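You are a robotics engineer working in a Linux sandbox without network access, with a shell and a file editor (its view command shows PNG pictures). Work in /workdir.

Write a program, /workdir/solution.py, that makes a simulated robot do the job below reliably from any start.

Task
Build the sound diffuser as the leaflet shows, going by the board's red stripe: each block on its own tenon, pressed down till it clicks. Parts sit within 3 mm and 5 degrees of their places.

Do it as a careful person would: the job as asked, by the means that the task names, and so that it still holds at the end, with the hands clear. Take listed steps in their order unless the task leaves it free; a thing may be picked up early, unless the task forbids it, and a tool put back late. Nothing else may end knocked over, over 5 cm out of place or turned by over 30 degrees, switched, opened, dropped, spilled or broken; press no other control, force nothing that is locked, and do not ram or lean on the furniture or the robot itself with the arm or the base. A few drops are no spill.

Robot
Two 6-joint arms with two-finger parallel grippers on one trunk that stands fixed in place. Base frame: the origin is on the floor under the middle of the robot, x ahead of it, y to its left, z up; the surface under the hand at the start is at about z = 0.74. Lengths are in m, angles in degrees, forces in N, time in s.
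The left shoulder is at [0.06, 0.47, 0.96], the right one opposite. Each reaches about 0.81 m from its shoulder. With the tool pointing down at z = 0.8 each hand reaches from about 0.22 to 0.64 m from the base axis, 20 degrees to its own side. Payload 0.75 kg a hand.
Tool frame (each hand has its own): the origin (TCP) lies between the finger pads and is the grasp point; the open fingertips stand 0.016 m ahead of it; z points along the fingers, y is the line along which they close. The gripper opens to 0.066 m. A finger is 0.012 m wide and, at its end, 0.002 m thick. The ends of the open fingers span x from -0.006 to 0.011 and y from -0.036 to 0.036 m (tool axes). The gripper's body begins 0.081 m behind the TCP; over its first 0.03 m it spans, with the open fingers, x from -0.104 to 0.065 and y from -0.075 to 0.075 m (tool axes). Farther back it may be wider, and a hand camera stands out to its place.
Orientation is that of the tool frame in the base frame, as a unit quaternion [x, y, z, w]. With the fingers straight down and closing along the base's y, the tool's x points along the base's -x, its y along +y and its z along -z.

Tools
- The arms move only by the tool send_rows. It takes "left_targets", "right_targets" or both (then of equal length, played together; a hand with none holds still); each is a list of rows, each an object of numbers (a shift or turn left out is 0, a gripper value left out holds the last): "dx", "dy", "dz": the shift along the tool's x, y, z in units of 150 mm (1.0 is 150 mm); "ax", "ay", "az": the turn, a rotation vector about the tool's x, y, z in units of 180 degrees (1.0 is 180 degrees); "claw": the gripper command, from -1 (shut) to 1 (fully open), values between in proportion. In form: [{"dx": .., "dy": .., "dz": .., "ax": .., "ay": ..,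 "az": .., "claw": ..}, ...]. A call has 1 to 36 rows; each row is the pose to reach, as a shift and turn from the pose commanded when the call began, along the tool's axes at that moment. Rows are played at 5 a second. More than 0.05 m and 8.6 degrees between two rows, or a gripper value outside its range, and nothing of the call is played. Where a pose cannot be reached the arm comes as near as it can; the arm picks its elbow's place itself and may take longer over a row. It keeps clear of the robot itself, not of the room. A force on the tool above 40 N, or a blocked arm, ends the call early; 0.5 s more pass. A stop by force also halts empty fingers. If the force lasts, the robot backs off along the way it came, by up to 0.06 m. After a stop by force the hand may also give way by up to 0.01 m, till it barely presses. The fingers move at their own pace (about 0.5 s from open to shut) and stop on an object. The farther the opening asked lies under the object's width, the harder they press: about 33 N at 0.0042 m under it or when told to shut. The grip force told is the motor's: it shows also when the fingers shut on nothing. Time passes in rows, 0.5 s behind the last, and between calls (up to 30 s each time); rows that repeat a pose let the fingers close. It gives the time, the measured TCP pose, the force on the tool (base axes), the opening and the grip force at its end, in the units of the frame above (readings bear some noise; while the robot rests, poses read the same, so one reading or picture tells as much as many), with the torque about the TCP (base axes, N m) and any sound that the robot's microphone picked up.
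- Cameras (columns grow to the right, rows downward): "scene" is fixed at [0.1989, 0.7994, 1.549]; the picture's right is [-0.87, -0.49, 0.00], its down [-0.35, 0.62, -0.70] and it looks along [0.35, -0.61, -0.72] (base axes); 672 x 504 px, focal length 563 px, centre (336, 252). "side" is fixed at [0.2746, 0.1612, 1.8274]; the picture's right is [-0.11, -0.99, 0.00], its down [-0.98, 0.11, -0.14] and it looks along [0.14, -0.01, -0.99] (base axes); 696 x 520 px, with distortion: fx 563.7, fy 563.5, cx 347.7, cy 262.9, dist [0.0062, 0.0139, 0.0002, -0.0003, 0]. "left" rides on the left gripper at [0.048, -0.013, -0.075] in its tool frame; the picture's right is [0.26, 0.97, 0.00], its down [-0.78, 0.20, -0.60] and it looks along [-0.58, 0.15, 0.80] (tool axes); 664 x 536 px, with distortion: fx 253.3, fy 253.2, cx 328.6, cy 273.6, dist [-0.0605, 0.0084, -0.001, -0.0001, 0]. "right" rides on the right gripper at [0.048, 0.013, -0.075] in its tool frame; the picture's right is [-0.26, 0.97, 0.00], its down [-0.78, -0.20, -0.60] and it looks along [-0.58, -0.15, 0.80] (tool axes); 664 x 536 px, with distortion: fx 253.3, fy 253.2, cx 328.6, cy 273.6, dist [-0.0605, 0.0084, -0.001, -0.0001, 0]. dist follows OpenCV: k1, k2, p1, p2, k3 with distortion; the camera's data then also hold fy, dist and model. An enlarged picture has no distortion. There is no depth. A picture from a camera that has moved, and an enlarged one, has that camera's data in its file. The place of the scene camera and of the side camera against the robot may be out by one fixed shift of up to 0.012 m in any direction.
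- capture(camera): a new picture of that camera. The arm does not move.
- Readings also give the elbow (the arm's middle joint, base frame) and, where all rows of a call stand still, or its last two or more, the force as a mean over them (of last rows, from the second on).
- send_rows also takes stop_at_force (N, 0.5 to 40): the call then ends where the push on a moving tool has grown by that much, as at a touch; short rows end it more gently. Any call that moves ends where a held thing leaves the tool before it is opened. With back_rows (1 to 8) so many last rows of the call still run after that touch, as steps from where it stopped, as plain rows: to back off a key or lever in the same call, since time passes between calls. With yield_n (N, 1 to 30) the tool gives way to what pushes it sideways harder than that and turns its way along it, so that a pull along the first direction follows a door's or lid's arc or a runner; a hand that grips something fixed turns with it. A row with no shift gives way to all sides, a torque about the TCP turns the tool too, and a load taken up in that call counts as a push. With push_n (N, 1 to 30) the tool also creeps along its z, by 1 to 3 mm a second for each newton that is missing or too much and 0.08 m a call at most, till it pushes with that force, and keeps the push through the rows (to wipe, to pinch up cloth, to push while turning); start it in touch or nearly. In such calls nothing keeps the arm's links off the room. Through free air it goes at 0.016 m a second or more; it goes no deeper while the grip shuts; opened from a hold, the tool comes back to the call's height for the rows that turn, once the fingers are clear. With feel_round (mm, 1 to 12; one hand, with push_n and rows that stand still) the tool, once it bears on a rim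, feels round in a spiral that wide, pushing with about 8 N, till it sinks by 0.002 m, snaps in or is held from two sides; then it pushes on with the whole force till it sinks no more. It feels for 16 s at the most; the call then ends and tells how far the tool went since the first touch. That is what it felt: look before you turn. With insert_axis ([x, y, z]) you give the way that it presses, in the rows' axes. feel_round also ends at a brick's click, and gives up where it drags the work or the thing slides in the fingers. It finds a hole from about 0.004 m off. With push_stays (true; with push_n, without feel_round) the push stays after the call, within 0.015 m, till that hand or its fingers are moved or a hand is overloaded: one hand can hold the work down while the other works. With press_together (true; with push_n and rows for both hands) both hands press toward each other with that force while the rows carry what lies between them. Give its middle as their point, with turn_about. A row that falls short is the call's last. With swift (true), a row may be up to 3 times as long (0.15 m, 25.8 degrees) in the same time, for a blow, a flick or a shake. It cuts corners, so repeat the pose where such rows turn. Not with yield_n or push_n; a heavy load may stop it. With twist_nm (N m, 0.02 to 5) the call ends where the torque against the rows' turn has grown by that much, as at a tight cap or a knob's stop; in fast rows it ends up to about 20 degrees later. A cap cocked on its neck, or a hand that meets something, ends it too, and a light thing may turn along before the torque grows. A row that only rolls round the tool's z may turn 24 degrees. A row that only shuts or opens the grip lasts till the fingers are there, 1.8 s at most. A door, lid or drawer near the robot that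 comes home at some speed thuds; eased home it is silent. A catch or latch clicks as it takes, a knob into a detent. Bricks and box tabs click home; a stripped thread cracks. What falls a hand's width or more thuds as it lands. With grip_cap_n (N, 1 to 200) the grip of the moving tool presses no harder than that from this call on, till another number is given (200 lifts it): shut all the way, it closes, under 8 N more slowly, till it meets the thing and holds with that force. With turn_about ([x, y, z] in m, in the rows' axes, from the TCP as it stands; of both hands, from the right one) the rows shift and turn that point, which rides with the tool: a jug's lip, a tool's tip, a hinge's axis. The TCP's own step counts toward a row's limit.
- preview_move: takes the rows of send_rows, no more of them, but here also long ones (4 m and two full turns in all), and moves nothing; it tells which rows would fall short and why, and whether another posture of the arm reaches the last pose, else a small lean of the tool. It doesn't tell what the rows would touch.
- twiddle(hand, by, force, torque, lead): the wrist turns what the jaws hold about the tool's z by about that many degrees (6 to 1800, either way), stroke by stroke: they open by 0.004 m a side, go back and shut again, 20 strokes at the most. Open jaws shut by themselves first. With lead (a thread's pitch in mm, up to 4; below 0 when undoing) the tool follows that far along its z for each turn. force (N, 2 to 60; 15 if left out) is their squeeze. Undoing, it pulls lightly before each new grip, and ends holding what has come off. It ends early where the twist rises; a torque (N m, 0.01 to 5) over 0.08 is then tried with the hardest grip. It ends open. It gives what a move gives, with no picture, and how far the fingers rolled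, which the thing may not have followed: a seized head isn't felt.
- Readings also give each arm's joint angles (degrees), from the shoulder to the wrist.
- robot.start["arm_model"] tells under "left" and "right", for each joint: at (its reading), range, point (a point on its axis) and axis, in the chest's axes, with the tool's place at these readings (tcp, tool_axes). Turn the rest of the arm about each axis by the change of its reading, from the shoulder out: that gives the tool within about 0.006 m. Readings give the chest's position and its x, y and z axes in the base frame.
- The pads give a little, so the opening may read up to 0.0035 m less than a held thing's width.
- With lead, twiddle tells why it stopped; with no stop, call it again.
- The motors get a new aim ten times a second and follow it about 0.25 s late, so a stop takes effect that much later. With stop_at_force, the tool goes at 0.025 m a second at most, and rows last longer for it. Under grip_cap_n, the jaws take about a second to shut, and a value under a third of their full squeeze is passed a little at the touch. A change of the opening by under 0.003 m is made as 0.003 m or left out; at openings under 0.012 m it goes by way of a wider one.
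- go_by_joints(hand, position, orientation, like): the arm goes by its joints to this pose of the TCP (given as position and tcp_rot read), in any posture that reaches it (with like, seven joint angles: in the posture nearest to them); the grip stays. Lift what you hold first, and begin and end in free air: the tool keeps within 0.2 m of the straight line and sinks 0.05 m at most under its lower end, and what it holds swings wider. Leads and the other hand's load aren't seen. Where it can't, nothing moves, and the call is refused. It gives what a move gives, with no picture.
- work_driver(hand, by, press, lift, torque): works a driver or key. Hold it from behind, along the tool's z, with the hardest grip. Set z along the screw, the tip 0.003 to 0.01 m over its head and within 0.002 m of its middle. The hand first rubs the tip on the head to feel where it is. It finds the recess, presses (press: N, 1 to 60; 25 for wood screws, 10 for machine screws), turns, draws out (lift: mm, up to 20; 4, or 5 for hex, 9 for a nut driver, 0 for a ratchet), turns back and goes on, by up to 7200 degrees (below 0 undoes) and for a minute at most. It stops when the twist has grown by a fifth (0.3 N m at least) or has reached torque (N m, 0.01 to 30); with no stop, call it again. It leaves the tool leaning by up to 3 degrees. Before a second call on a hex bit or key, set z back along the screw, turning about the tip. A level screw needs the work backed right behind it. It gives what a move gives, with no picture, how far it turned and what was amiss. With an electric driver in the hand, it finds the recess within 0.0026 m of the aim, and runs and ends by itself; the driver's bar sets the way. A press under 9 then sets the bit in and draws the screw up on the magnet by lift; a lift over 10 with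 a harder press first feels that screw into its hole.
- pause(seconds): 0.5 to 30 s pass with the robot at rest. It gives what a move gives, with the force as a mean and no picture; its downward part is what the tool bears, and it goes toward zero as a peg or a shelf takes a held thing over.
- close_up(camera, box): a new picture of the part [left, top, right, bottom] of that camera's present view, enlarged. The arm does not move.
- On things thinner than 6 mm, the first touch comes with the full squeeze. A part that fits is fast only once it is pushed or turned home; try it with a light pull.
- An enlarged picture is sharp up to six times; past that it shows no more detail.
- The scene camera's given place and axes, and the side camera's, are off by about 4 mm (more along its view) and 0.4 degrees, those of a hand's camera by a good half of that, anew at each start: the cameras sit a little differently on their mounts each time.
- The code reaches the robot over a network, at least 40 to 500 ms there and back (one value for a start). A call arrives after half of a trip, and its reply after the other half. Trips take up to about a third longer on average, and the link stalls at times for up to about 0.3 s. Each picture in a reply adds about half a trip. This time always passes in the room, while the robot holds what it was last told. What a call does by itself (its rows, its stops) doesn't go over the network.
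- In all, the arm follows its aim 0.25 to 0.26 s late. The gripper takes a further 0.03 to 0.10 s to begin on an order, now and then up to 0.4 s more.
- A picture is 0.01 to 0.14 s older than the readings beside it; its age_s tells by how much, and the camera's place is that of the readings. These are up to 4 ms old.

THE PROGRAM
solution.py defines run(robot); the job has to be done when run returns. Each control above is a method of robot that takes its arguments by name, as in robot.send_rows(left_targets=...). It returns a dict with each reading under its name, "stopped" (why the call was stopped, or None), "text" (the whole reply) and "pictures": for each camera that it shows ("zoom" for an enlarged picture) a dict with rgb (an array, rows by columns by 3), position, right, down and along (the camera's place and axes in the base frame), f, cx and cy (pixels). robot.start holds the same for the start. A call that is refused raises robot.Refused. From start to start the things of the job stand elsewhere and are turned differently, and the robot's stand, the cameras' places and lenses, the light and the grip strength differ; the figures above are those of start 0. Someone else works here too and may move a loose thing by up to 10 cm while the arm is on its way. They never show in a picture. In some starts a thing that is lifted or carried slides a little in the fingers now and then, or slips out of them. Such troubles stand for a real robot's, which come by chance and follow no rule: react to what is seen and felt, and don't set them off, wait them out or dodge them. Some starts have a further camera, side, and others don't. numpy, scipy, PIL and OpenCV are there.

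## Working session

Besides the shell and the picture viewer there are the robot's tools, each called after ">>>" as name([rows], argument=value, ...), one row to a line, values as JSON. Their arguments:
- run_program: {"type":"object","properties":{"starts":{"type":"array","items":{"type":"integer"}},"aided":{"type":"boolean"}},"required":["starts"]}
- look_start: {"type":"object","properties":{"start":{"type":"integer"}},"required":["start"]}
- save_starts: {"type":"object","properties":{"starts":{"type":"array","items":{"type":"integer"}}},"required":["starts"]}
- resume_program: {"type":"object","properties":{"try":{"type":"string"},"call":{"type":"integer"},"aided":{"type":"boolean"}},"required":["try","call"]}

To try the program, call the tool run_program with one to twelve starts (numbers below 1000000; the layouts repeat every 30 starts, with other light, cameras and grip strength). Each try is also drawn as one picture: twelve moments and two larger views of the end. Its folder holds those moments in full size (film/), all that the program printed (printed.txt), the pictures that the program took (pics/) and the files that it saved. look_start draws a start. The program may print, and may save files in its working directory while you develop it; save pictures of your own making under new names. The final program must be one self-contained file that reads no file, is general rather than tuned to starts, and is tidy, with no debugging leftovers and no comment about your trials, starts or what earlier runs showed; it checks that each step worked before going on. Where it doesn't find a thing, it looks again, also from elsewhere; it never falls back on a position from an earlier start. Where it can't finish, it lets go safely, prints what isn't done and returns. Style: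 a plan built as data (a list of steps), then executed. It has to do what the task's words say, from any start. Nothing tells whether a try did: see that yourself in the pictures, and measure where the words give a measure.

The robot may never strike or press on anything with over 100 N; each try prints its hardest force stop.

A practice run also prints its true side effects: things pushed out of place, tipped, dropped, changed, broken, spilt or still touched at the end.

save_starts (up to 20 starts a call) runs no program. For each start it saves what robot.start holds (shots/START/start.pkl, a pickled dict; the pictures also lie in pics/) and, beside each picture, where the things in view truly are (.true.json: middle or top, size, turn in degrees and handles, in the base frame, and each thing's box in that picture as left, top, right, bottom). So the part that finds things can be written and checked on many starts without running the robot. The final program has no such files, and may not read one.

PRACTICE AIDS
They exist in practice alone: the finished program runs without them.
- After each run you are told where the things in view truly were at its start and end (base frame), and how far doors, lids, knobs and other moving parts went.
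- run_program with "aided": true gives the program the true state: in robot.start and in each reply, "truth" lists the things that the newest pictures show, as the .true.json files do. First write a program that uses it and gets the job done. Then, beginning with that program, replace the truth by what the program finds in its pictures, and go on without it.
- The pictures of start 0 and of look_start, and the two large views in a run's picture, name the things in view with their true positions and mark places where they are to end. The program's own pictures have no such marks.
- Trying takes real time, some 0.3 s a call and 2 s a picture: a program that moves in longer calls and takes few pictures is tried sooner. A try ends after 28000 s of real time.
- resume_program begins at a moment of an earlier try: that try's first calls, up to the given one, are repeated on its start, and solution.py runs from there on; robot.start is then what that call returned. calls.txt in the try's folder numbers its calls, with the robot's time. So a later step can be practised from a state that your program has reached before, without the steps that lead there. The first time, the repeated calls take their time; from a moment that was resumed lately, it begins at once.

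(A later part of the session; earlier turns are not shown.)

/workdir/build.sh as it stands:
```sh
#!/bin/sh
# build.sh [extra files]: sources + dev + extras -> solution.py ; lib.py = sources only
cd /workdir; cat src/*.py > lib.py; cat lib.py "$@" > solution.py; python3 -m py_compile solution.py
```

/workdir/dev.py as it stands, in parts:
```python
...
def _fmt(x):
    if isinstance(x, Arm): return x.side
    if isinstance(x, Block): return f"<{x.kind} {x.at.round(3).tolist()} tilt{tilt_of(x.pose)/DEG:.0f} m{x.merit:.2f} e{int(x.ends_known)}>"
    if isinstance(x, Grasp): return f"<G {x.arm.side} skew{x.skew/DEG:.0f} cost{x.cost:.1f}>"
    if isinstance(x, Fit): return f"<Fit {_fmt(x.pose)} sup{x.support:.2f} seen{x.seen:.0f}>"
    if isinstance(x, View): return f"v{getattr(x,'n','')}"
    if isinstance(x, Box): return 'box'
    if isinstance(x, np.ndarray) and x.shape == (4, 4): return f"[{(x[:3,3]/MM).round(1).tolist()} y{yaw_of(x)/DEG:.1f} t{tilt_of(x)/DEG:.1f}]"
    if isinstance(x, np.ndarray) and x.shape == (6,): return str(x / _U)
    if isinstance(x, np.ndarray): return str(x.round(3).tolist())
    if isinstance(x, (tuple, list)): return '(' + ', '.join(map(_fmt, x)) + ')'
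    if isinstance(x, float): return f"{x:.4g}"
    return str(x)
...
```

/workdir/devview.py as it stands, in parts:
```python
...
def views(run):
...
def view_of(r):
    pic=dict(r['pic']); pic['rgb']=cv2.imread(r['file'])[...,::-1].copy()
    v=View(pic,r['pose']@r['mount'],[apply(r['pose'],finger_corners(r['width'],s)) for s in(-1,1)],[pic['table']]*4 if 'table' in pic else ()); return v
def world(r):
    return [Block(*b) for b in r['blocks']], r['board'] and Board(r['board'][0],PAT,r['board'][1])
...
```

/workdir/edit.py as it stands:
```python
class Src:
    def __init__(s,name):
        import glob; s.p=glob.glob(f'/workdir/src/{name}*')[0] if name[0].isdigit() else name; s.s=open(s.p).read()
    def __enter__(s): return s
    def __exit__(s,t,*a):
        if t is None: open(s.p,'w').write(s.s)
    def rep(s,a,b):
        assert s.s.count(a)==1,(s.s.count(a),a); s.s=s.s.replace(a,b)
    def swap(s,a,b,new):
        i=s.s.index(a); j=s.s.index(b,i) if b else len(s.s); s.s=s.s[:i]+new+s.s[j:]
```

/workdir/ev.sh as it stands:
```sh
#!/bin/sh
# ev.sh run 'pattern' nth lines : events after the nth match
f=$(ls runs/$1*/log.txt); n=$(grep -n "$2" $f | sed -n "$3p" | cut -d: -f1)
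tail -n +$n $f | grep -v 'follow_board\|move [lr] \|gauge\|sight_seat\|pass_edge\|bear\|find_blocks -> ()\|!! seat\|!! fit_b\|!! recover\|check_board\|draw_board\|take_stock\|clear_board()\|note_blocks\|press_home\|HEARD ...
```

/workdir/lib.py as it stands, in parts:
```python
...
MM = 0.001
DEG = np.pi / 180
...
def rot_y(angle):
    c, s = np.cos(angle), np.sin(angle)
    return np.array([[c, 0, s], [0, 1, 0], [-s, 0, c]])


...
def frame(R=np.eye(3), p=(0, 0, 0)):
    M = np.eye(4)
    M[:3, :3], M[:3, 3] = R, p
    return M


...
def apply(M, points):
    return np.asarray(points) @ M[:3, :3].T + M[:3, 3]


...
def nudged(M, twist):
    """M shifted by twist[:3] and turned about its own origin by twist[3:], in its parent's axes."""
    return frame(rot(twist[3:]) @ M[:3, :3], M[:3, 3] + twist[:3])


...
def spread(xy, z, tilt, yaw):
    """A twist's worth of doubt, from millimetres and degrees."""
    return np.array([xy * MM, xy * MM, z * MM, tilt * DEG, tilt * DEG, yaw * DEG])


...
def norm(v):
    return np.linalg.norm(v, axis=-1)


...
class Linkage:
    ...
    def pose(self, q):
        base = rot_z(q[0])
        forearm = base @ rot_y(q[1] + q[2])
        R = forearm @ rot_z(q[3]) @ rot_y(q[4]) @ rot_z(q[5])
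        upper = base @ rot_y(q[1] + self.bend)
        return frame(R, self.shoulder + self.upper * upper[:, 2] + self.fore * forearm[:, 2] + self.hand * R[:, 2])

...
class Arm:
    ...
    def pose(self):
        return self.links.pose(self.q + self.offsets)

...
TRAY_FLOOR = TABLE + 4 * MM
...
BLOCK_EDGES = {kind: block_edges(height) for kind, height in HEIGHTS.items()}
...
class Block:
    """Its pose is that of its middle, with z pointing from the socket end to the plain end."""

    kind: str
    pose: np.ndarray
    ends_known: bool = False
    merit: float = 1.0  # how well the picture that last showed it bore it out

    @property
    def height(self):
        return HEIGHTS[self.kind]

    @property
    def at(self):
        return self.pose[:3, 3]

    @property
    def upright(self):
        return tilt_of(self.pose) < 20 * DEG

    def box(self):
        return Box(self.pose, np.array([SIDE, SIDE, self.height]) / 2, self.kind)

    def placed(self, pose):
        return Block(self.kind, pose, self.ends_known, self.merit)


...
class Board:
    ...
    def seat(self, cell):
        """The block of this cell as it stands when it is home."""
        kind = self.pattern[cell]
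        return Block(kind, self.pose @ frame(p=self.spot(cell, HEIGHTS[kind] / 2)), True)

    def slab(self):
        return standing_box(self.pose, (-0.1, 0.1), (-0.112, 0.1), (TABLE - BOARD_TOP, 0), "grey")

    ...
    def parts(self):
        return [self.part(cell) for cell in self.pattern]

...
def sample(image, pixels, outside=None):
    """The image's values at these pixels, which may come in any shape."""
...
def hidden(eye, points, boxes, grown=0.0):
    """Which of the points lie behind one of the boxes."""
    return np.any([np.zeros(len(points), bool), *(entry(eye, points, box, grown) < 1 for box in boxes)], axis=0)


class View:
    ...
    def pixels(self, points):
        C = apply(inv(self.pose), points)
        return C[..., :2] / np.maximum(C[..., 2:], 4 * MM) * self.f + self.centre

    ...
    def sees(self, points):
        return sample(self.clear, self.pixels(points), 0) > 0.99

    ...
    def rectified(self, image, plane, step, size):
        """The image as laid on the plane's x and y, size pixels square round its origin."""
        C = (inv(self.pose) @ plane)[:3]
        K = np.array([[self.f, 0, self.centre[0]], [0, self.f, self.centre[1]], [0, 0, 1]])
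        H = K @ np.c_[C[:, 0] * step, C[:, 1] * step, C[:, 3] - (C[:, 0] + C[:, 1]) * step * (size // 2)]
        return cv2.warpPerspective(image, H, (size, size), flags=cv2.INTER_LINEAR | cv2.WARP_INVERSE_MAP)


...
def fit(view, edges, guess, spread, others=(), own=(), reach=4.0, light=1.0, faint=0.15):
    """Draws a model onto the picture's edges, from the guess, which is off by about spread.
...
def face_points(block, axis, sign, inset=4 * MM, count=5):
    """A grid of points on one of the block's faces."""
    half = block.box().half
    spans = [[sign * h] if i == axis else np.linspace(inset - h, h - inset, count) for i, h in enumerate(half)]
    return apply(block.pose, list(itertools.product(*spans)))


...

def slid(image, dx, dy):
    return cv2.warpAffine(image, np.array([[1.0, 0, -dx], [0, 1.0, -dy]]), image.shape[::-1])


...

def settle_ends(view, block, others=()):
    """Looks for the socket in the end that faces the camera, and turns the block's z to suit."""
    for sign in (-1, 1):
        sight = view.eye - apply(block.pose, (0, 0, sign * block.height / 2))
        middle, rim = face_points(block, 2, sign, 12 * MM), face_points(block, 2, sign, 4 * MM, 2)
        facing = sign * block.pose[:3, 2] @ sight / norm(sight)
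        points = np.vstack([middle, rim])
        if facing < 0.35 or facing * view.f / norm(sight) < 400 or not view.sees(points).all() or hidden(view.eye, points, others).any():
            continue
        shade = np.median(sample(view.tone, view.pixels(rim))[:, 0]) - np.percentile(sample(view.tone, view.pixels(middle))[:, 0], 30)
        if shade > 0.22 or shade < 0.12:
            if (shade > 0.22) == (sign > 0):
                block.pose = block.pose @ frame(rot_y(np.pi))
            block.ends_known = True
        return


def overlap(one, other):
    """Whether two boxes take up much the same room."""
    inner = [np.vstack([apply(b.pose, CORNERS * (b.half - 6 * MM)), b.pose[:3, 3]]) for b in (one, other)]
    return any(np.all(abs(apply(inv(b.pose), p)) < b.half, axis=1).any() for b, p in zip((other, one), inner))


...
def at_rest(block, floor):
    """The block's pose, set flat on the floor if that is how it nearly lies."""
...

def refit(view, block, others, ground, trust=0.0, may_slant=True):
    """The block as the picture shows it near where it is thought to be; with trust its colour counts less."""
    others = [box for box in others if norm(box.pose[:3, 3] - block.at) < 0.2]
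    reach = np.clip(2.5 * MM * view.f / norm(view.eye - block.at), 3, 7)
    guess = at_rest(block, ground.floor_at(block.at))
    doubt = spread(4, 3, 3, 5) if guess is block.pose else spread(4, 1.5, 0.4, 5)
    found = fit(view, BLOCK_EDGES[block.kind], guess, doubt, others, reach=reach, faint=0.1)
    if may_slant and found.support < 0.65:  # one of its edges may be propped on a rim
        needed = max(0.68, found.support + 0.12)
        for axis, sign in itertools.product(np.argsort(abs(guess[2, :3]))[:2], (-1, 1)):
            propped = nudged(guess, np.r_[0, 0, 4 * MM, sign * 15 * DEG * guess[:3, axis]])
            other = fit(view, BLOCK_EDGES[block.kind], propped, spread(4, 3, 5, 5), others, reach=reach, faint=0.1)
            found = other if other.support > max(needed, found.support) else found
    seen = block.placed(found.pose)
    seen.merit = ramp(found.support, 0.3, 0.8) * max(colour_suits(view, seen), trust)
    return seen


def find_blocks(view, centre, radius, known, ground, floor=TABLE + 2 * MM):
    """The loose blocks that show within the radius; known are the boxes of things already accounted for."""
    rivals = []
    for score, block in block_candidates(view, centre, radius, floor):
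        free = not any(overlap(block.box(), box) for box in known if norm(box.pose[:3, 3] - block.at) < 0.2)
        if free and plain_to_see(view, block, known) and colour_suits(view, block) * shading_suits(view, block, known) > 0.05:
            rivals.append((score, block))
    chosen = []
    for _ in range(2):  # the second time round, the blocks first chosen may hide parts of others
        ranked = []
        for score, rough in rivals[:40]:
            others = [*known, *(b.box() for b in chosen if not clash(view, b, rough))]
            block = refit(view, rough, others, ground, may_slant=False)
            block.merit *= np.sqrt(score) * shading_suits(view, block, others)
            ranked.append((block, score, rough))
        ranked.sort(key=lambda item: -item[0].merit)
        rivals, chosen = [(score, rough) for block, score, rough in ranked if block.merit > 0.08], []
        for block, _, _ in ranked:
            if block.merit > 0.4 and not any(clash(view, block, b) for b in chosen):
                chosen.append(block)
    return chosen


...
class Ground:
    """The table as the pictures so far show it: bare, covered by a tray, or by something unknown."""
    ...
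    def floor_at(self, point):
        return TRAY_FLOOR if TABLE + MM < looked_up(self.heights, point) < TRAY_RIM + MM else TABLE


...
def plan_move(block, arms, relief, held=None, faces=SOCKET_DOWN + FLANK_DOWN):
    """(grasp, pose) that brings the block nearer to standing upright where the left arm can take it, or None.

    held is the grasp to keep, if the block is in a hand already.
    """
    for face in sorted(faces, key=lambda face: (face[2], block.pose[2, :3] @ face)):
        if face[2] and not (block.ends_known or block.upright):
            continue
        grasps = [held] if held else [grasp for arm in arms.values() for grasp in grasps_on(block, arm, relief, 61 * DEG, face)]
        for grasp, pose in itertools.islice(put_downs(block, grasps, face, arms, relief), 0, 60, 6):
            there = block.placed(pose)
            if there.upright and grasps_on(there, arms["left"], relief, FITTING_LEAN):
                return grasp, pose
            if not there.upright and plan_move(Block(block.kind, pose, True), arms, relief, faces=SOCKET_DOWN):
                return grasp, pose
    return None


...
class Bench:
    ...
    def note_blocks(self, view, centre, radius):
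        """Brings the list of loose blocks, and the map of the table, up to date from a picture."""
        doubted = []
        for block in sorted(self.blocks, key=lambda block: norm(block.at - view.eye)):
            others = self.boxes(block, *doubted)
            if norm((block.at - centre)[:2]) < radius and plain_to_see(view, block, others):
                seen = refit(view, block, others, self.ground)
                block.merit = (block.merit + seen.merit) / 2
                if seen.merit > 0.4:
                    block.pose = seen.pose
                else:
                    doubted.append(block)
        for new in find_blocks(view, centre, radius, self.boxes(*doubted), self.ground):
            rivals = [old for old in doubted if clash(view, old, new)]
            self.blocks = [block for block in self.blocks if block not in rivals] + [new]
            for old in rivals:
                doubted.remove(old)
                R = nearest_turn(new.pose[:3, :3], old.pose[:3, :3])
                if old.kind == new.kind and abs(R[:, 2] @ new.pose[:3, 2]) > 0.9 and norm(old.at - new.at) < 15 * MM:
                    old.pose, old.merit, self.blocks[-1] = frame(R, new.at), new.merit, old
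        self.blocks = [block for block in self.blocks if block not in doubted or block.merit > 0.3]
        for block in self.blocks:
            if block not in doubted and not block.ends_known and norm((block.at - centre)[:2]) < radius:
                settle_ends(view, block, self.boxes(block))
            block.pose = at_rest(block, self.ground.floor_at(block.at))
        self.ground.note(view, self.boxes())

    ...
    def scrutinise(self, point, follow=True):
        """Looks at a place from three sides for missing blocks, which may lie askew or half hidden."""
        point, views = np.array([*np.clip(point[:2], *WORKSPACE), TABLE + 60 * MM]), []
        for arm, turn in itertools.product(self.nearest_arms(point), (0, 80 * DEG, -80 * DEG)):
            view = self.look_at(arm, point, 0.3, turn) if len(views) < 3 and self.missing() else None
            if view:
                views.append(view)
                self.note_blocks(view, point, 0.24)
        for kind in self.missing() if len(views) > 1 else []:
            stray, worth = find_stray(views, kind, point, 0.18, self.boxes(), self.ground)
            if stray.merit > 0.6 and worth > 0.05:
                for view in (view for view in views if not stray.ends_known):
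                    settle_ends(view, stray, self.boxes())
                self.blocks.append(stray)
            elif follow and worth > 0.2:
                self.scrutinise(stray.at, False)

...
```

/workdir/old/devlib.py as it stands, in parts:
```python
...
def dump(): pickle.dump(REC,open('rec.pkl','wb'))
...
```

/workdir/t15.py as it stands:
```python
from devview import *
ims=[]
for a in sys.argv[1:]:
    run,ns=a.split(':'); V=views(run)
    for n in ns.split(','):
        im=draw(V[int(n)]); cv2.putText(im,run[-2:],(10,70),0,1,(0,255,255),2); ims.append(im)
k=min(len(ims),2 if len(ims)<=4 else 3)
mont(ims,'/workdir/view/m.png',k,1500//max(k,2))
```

View /workdir/view/m.png

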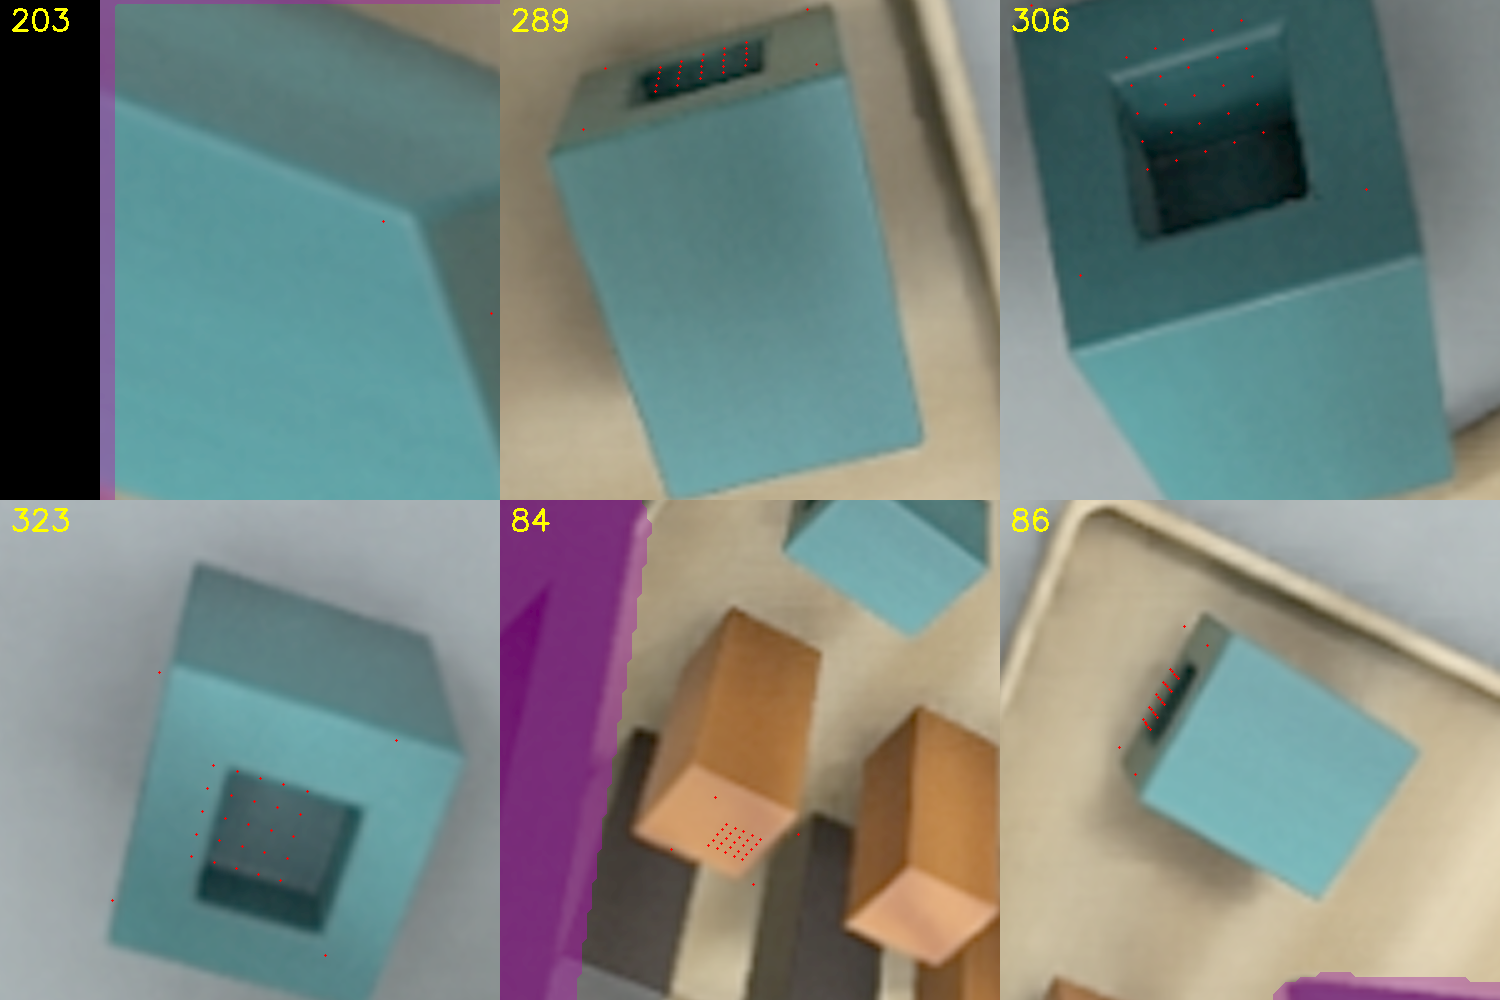

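```bash
cd /workdir && cat > t22.py <<'E'
from devview import *
out=[]
for run in sys.argv[2:]:
  V=views(run)
  for n,r in V.items():
    bs,board=world(r)
    if not bs or r['held']: continue
    v=None
    for b in bs:
        if norm(b.at-(r['pose']@r['mount'])[:3,3])>.45: continue
        v=v or view_of(r)
        others=[o.box() for o in bs if o is not b and norm(o.at-b.at)<.25]+([board.slab(),*board.parts()] if board else [])
        sight=v.eye-b.at; sign=np.sign(b.pose[:3,2]@sight); sight=v.eye-apply(b.pose,(0,0,sign*b.height/2))
        facing=sign*b.pose[:3,2]@sight/norm(sight); res=facing*v.f/norm(sight)
        pts=face_points(b,2,sign,4*MM)
        if facing<.2 or res<300 or not v.sees(pts).all() or hidden(v.eye,pts,others).any(): continue
        f=fit(v,BLOCK_EDGES[b.kind],b.pose,spread(4,2,1,4),[o for o in others if norm(o.pose[:3,3]-b.at)<.2],reach=np.clip(2.5*MM*v.f/norm(sight),3,7),faint=.1)
        s=b.placed(f.pose)
        m,rim=face_points(s,2,sign,12*MM),face_points(s,2,sign,4*MM,2)
        out.append(dict(run=run,n=n,kind=b.kind,at=b.at,sign=sign,known=b.ends_known,facing=facing,res=res,sup=f.support,up=abs(b.pose[2,2]),m=sample(v.tone,v.pixels(m))[:,0],rim=sample(v.tone,v.pixels(rim))[:,0]))
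pickle.dump(out,open(sys.argv[1],'wb'))
E
(timeout 570 python3 t22.py /tmp/e1.pkl 033_start{72,73,75,76,77,78} 032_start{60,61,63,64} & timeout 570 python3 t22.py /tmp/e2.pkl 033_start{79,80,81,82,83} 032_start{65,66,68,70,71}; wait)
cat > t23.py <<'E'
import pickle,numpy as np
D=[d for f in ('e1','e2') for d in pickle.load(open(f'/tmp/{f}.pkl','rb')) if d['known']]
for d in D: d['s']=np.sort(d['rim'])[1]-np.percentile(d['m'],30); d['s0']=np.median(d['rim'])-np.percentile(d['m'],30)
for kind in 'cream teal orange black'.split():
  for sign in (1,-1):
    for name,sel in (('good',lambda d:d['sup']>.6 and d['facing']>.35 and d['res']>400),('lowsup',lambda d:d['sup']<=.6 and d['facing']>.35 and d['res']>400),('graze',lambda d:d['sup']>.6 and not(d['facing']>.35 and d['res']>400))):
      s=np.array([d['s'] for d in D if d['kind']==kind and d['sign']==sign and sel(d)])
      if len(s): print(kind,sign,name,len(s),np.percentile(s,[0,1,10,50,90,99,100]).round(2))
for d in D:
    if d['sup']>.6 and d['facing']>.35 and d['res']>400 and (d['s']>.12 if d['sign']>0 else d['s']<.22): print(d['run'],d['n'],d['kind'],d['at'].round(3),d['sign'],'f%.2f r%.0f sup%.2f s%.2f'%(d['facing'],d['res'],d['sup'],d['s']))
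E
python3 t23.py
```

```text
cream 1 good 638 [-0.18 -0.15 -0.06  0.01  0.07  0.1   0.26]
cream 1 lowsup 50 [-0.5  -0.46 -0.12  0.01  0.06  0.17  0.24]
cream 1 graze 22 [-0.16 -0.15 -0.06  0.    0.05  0.06  0.06]
cream -1 good 1 [0.21 0.21 0.21 0.21 0.21 0.21 0.21]
cream -1 graze 1 [0.01 0.01 0.01 0.01 0.01 0.01 0.01]
teal 1 good 600 [-0.27 -0.19 -0.14 -0.03  0.05  0.11  0.19]
teal 1 lowsup 27 [-0.84 -0.75 -0.46 -0.08  0.38  0.72  0.79]
teal 1 graze 64 [-0.17 -0.17 -0.15 -0.08  0.02  0.08  0.13]
teal -1 good 2 [0.9  0.9  0.91 0.97 1.03 1.04 1.04]
teal -1 graze 10 [0.03 0.04 0.1  0.28 0.96 1.04 1.05]
orange 1 good 1018 [-0.88 -0.16 -0.09  0.01  0.07  0.1   0.11]
orange 1 lowsup 46 [-0.76 -0.73 -0.34  0.    0.09  0.16  0.17]
orange 1 graze 117 [-0.25 -0.15 -0.09 -0.03  0.04  0.09  0.12]
orange -1 good 2 [0.12 0.12 0.12 0.13 0.14 0.15 0.15]
black 1 good 850 [-0.21 -0.15 -0.1  -0.04 -0.    0.04  0.2 ]
black 1 lowsup 32 [-0.11 -0.1  -0.07  0.02  0.64  0.86  0.89]
black 1 graze 215 [-0.1  -0.09 -0.07 -0.03  0.01  0.04  0.06]
033_start72 172 cream [ 0.451 -0.158  0.761] 1.0 f0.97 r1605 sup0.66 s0.14
033_start77 388 teal [0.512 0.017 0.768] 1.0 f0.77 r1542 sup0.78 s0.15
032_start64 215 cream [0.369 0.322 0.758] -1.0 f0.40 r560 sup0.86 s0.21
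032_start64 402 teal [ 0.384 -0.138  0.758] 1.0 f0.68 r404 sup0.66 s0.14
032_start70 430 teal [0.54  0.15  0.764] 1.0 f0.89 r1553 sup0.85 s0.17
032_start70 585 orange [0.473 0.02  0.762] -1.0 f0.43 r773 sup0.87 s0.15
032_start70 587 orange [0.473 0.021 0.762] -1.0 f0.40 r1060 sup0.85 s0.12
032_start71 194 cream [0.457 0.038 0.756] 1.0 f0.96 r1601 sup0.75 s0.26
032_start71 414 teal [ 0.28  -0.074  0.764] 1.0 f0.89 r1478 sup0.83 s0.19
032_start71 902 black [0.34  0.05  0.788] 1.0 f0.93 r1561 sup0.74 s0.20
```

```bash
cd /workdir && python3 - <<'E'
s=open('t22.py').read()
s=s.replace("        out.append(dict(","""        ring=np.array([(x,y,0) for t in np.linspace(-.6,.6,5) for x,y in ((t,1),(t,-1),(1,t),(-1,t))])
        o,i=[sample(v.tone,v.pixels(apply(s.pose,ring*k*MM+(0,0,sign*b.height/2))))[:,0] for k in (11,6)]
        H=v.rectified(v.rgb,s.pose@frame(p=(0,0,sign*b.height/2)),.8*MM,60)
        out.append(dict(o=o,i=i,H=H,""")
open('t22.py','w').write(s)
E
(timeout 570 python3 t22.py /tmp/e1.pkl 033_start{72,73,74,75,76,77,78} 032_start{60,61,62,63,64} 024_start{18,19,20,22} & timeout 570 python3 t22.py /tmp/e2.pkl 033_start{79,80,81,82,83} 032_start{65,66,68,69,70,71} 024_start{23,24,25,26,27}; wait)
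cat > t23.py <<'E'
import pickle,numpy as np,cv2
D=[d for f in ('e1','e2') for d in pickle.load(open(f'/tmp/{f}.pkl','rb'))]
D=[d for d in D if d['sup']>.55 and d['facing']>.3 and d['res']>400]
for d in D: d['s']=np.median(d['rim'])-np.percentile(d['m'],30); d['e']=np.percentile(d['o']-d['i'],60)
print(len(D),np.histogram([d['e'] for d in D],[-9,0,.03,.06,.08,.1,.12,.15,.2,.3,9]))
S=sorted([d for d in D if d['e']>.07 or d['s']>.15 or (d['known'] and d['sign']<0)],key=lambda d:d['e']); print(len(S))
S=[d for i,d in enumerate(S) if d['e']<.3 or i%3==0]
ims=[]
for d in S[:170]:
    im=cv2.resize(np.clip(255*(d['H'][...,::-1]/255.)**.6,0,255).astype(np.uint8),(90,90)); im=np.pad(im,((14,0),(0,0),(0,0)))
    cv2.putText(im,'%.2f %.2f'%(d['e'],d['s']),(1,11),0,.42,(0,255,255),1); ims.append(im)
ims+=[ims[0]*0]*(-len(ims)%17)
cv2.imwrite('view/m.png',np.vstack([np.hstack(ims[i:i+17]) for i in range(0,len(ims),17)]))
E
python3 t23.py
```

```text
5658 (array([2646, 1400, 1292,  148,   14,    4,    2,    1,    6,  145]), array([-9.  ,  0.  ,  0.03,  0.06,  0.08,  0.1 ,  0.12,  0.15,  0.2 ,
        0.3 ,  9.  ]))
220
```

View /workdir/view/m.png

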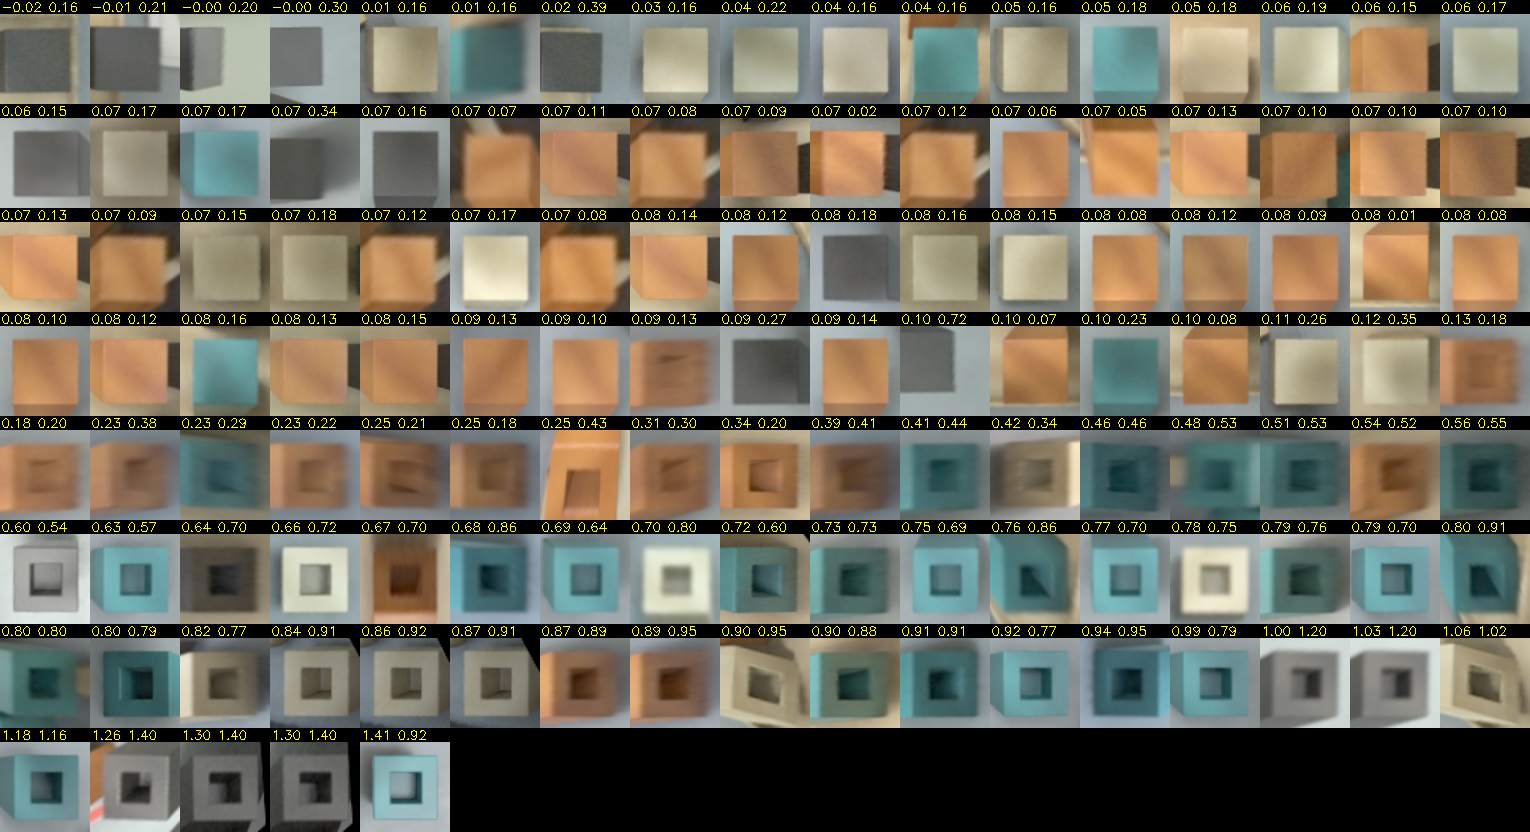

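```bash
cd /workdir && python3 - <<'E'
from edit import *
with Src('55') as f:
    f.swap("def settle_ends(", "def overlap(", '''def settle_ends(view, block, others):
    """Looks for a socket in the end that faces the camera. Near views outvote far ones on which way z points."""
    sign = np.sign(block.pose[:3, 2] @ (view.eye - block.at))
    face = face_points(block, 2, sign)
    sight = view.eye - face.mean(0)
    facing = sign * block.pose[:3, 2] @ sight / norm(sight)
    detail = facing * view.f / norm(sight) * MM  # pixels a millimetre
    if facing < 0.35 or detail < 0.4 or not view.sees(face).all() or hidden(view.eye, face, others).any():
        return
    found = fit_block_edges(view, block, block.pose, spread(4, 2, 1, 4), others)
    end = found.pose @ frame(p=(0, 0, sign * block.height / 2))
    square = np.array([(x, y, 0) for t in np.linspace(-0.6, 0.6, 5) for x, y in ((t, 1), (t, -1), (1, t), (-1, t))])
    outside, inside = (sample(view.tone, view.pixels(apply(end, square * half)))[:, 0] for half in (11 * MM, 6 * MM))
    step = np.percentile(outside - inside, 60)
    if found.support > 0.55 and not 0.075 < step < 0.17:
        votes = min(block.ends_known, 1.0) + detail * (sign if step < 0.17 else -sign)
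        block.pose, block.ends_known = block.pose @ frame(rot_y(np.pi * (votes < 0))), abs(votes)


''')
    f.rep('''def slid(image''', '''def fit_block_edges(view, block, guess, doubt, others):
    others = [box for box in others if norm(box.pose[:3, 3] - block.at) < 0.2]
    reach = np.clip(2.5 * MM * view.f / norm(view.eye - block.at), 3, 7)
    return fit(view, BLOCK_EDGES[block.kind], guess, doubt, others, reach=reach, faint=0.1)


def slid(image''')
    f.swap("""    others = [box for box in others if norm(box.pose[:3, 3] - block.at) < 0.2]
    reach = np.clip(2.5 * MM * view.f / norm(view.eye - block.at), 3, 7)
    guess =""", "    seen = block.placed(found.pose)", '''    guess = at_rest(block, ground.floor_at(block.at))
    found = fit_block_edges(view, block, guess, spread(4, 3, 3, 5) if guess is block.pose else spread(4, 1.5, 0.4, 5), others)
    if may_slant and found.support < 0.65:  # one of its edges may be propped on a rim
        needed = max(0.68, found.support + 0.12)
        for axis, sign in itertools.product(np.argsort(abs(guess[2, :3]))[:2], (-1, 1)):
            propped = nudged(guess, np.r_[0, 0, 4 * MM, sign * 15 * DEG * guess[:3, axis]])
            other = fit_block_edges(view, block, propped, spread(4, 3, 5, 5), others)
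            found = other if other.support > max(needed, found.support) else found
''')
with Src('30') as f:
    f.rep("    ends_known: bool = False\n", "    ends_known: float = 0.0  # the weight of the views that tell the socket end from the plain one\n")
    f.rep("HEIGHTS[kind] / 2)), True)", "HEIGHTS[kind] / 2)), 1.0)")
with Src('65') as f:
    f.rep("Block(block.kind, pose, True)", "Block(block.kind, pose, 1.0)")
with Src('70') as f:
    f.rep("if block not in doubted and not block.ends_known and norm", "if block not in doubted and norm")
    f.rep("for view in (view for view in views if not stray.ends_known):", "for view in views:")
E
sed -i 's/e{int(x.ends_known)}/e{x.ends_known:.1f}/' dev.py; ./build.sh dev.py; grep -n "not where it was" runs/033*/log.txt | grep pick; for s in 72 73 77; do ./ev.sh 033_start$s '!! pick' 1 4; grep -B9 '!! pick' runs/033_start$s/log.txt | cut -c1-170 | grep -v "move [lr]"; done
```

```text
runs/033_start72/log.txt:346:   !! pick the teal block is not where it was
runs/033_start73/log.txt:514:   !! pick the teal block is not where it was
runs/033_start77/log.txt:412:   !! pick the teal block is not where it was
   !! pick the teal block is not where it was
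 recover() #264
 fit_block((0, 2)) #271
  pick(<teal [0.505, 0.449, 0.768] tilt0 m1.00 e1>, <G left skew0 cost0.4>) #271
   HEARD snap #259
   bear 8 F [5.0, -4.0, 13.0] z 800.4
 fit_block((0, 2)) #261 t439
  pick(<teal [0.518, 0.476, 0.768] tilt0 m0.44 e1>, <G left skew0 cost2.1>) #261 t439
     find_blocks -> (<teal [0.505, 0.451, 0.767] tilt1 m1.00 e0>) 
    note_blocks -> v264 cream0 teal4 orange5 black5 
   !! pick the teal block is not where it was
   !! pick the teal block is not where it was
 recover() #402
     find_blocks -> (<teal [0.435, 0.022, 0.763] tilt0 m0.84 e0>) 
 fit_block((4, 1)) #409
  pick(<teal [0.36, 0.01, 0.764] tilt0 m0.88 e1>, <G left skew0 cost0.2>) #396 t645
     find_blocks -> () 
    note_blocks -> v400 cream0 teal1 orange5 black5 
   !! pick the teal block is not where it was
   !! pick the teal block is not where it was
 recover() #319
     find_blocks -> (<teal [0.45, -0.111, 0.761] tilt90 m1.00 e0>) 
 fit_block((2, 0)) #330
     find_blocks -> () 
    note_blocks -> v314 cream0 teal2 orange5 black5 
   plan_move -> (<G left skew0 cost12.0>, [[280.0, -10.0, 764.0] y-150.0 t0.0]) 
  pick(<teal [0.449, -0.11, 0.762] tilt90 m1.00 e1>, <G left skew0 cost12.0>) #314 t499
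     find_blocks -> () 
    note_blocks -> v319 cream0 teal2 orange5 black5 
   !! pick the teal block is not where it was
```

```bash
cd /workdir && python3 t15.py 033_start77:314,319
```

```text
(no output)
```

View /workdir/view/m.png

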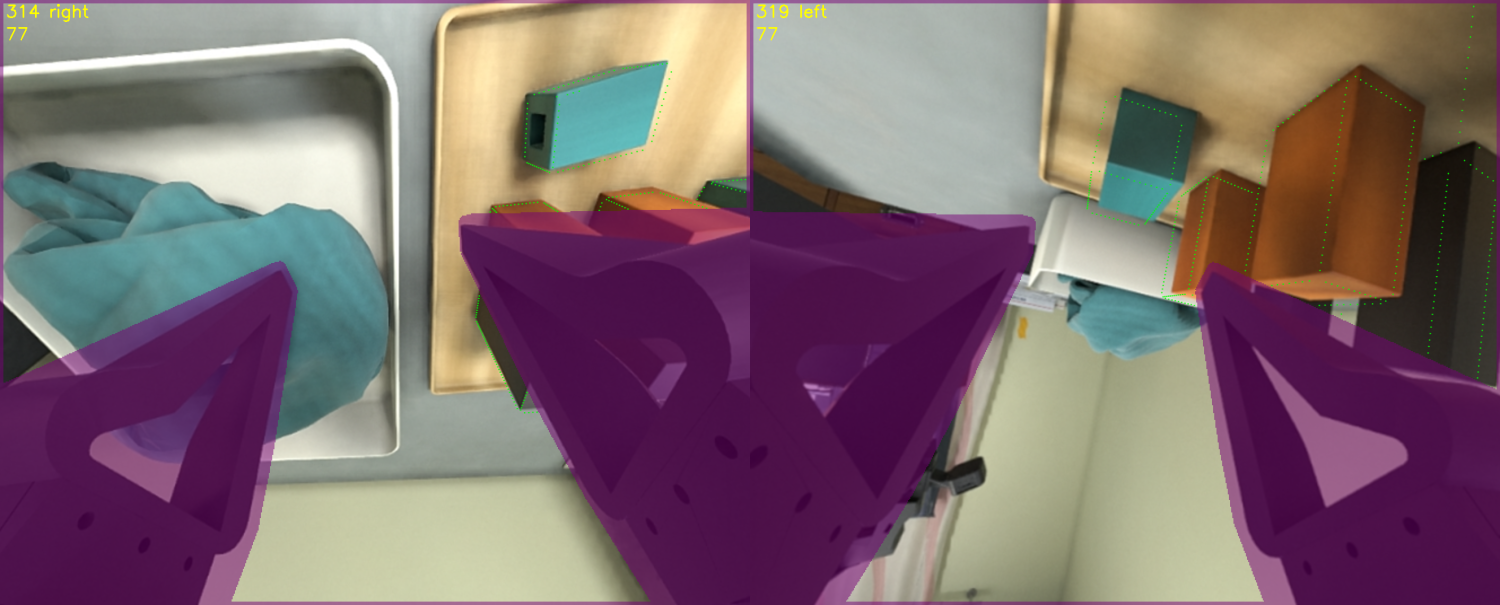

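```bash
cd /workdir && python3 - <<'E'
from edit import *
with Src('55') as f:
    f.swap("    if may_slant and found", "    seen = block.placed(found.pose)", '''    if persist and found.support < 0.65:  # it may lie a little aside, or have an edge propped on a rim
        needed = max(0.68, found.support + 0.12)
        for axis, sign in itertools.product(np.argsort(abs(guess[2, :3]))[:2], (-1, 1)):
            way = sign * guess[:3, axis]
            for twist in (np.r_[6 * MM * way, 0, 0, 0], np.r_[0, 0, 4 * MM, 15 * DEG * way]):
                other = fit_block_edges(view, block, nudged(guess, twist), spread(4, 3, 5, 5), others)
                found = other if other.support > max(needed, found.support) else found
''')
    f.rep("may_slant=True","persist=True"); f.rep("may_slant=False","persist=False")
E
./build.sh dev.py; cat > t24.py <<'E'
from devview import *
V=views('033_start77'); r=V[319]; v=view_of(r); bs,board=world(r); b=min(bs,key=lambda b:norm(b.at-(.449,-.11,.762)))
g=Ground(); g.heights[:]=TRAY_FLOOR
s=refit(v,b,[o.box() for o in bs if o is not b],g,.5); print(s.at-b.at,s.merit)
V=views('033_start74')
for n,c in ((203,(.449,-.113,.762)),(306,(.34,-.09,.76)),(323,(.3,-.01,.76))):
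    r=V[n]; v=view_of(r); bs,board=world(r); b=min(bs,key=lambda b:norm(b.at-c)); print(b.pose[:3,2],b.ends_known,end=' -> '); settle_ends(v,b,[o.box() for o in bs if o is not b]); print(b.pose[:3,2],b.ends_known)
E
python3 t24.py; rm -rf runs/00* runs/01[0-9]_*
```

```text
[ 0. -0. -0.] 0.0
[ 0.09  1.   -0.  ] False -> [ 0.09  1.   -0.  ] False
[-0.87  0.5   0.  ] True -> [ 0.87 -0.5   0.  ] 0.3818965140472197
[0. 0. 1.] True -> [ 0. -0. -1.] 0.5032826920059177
```

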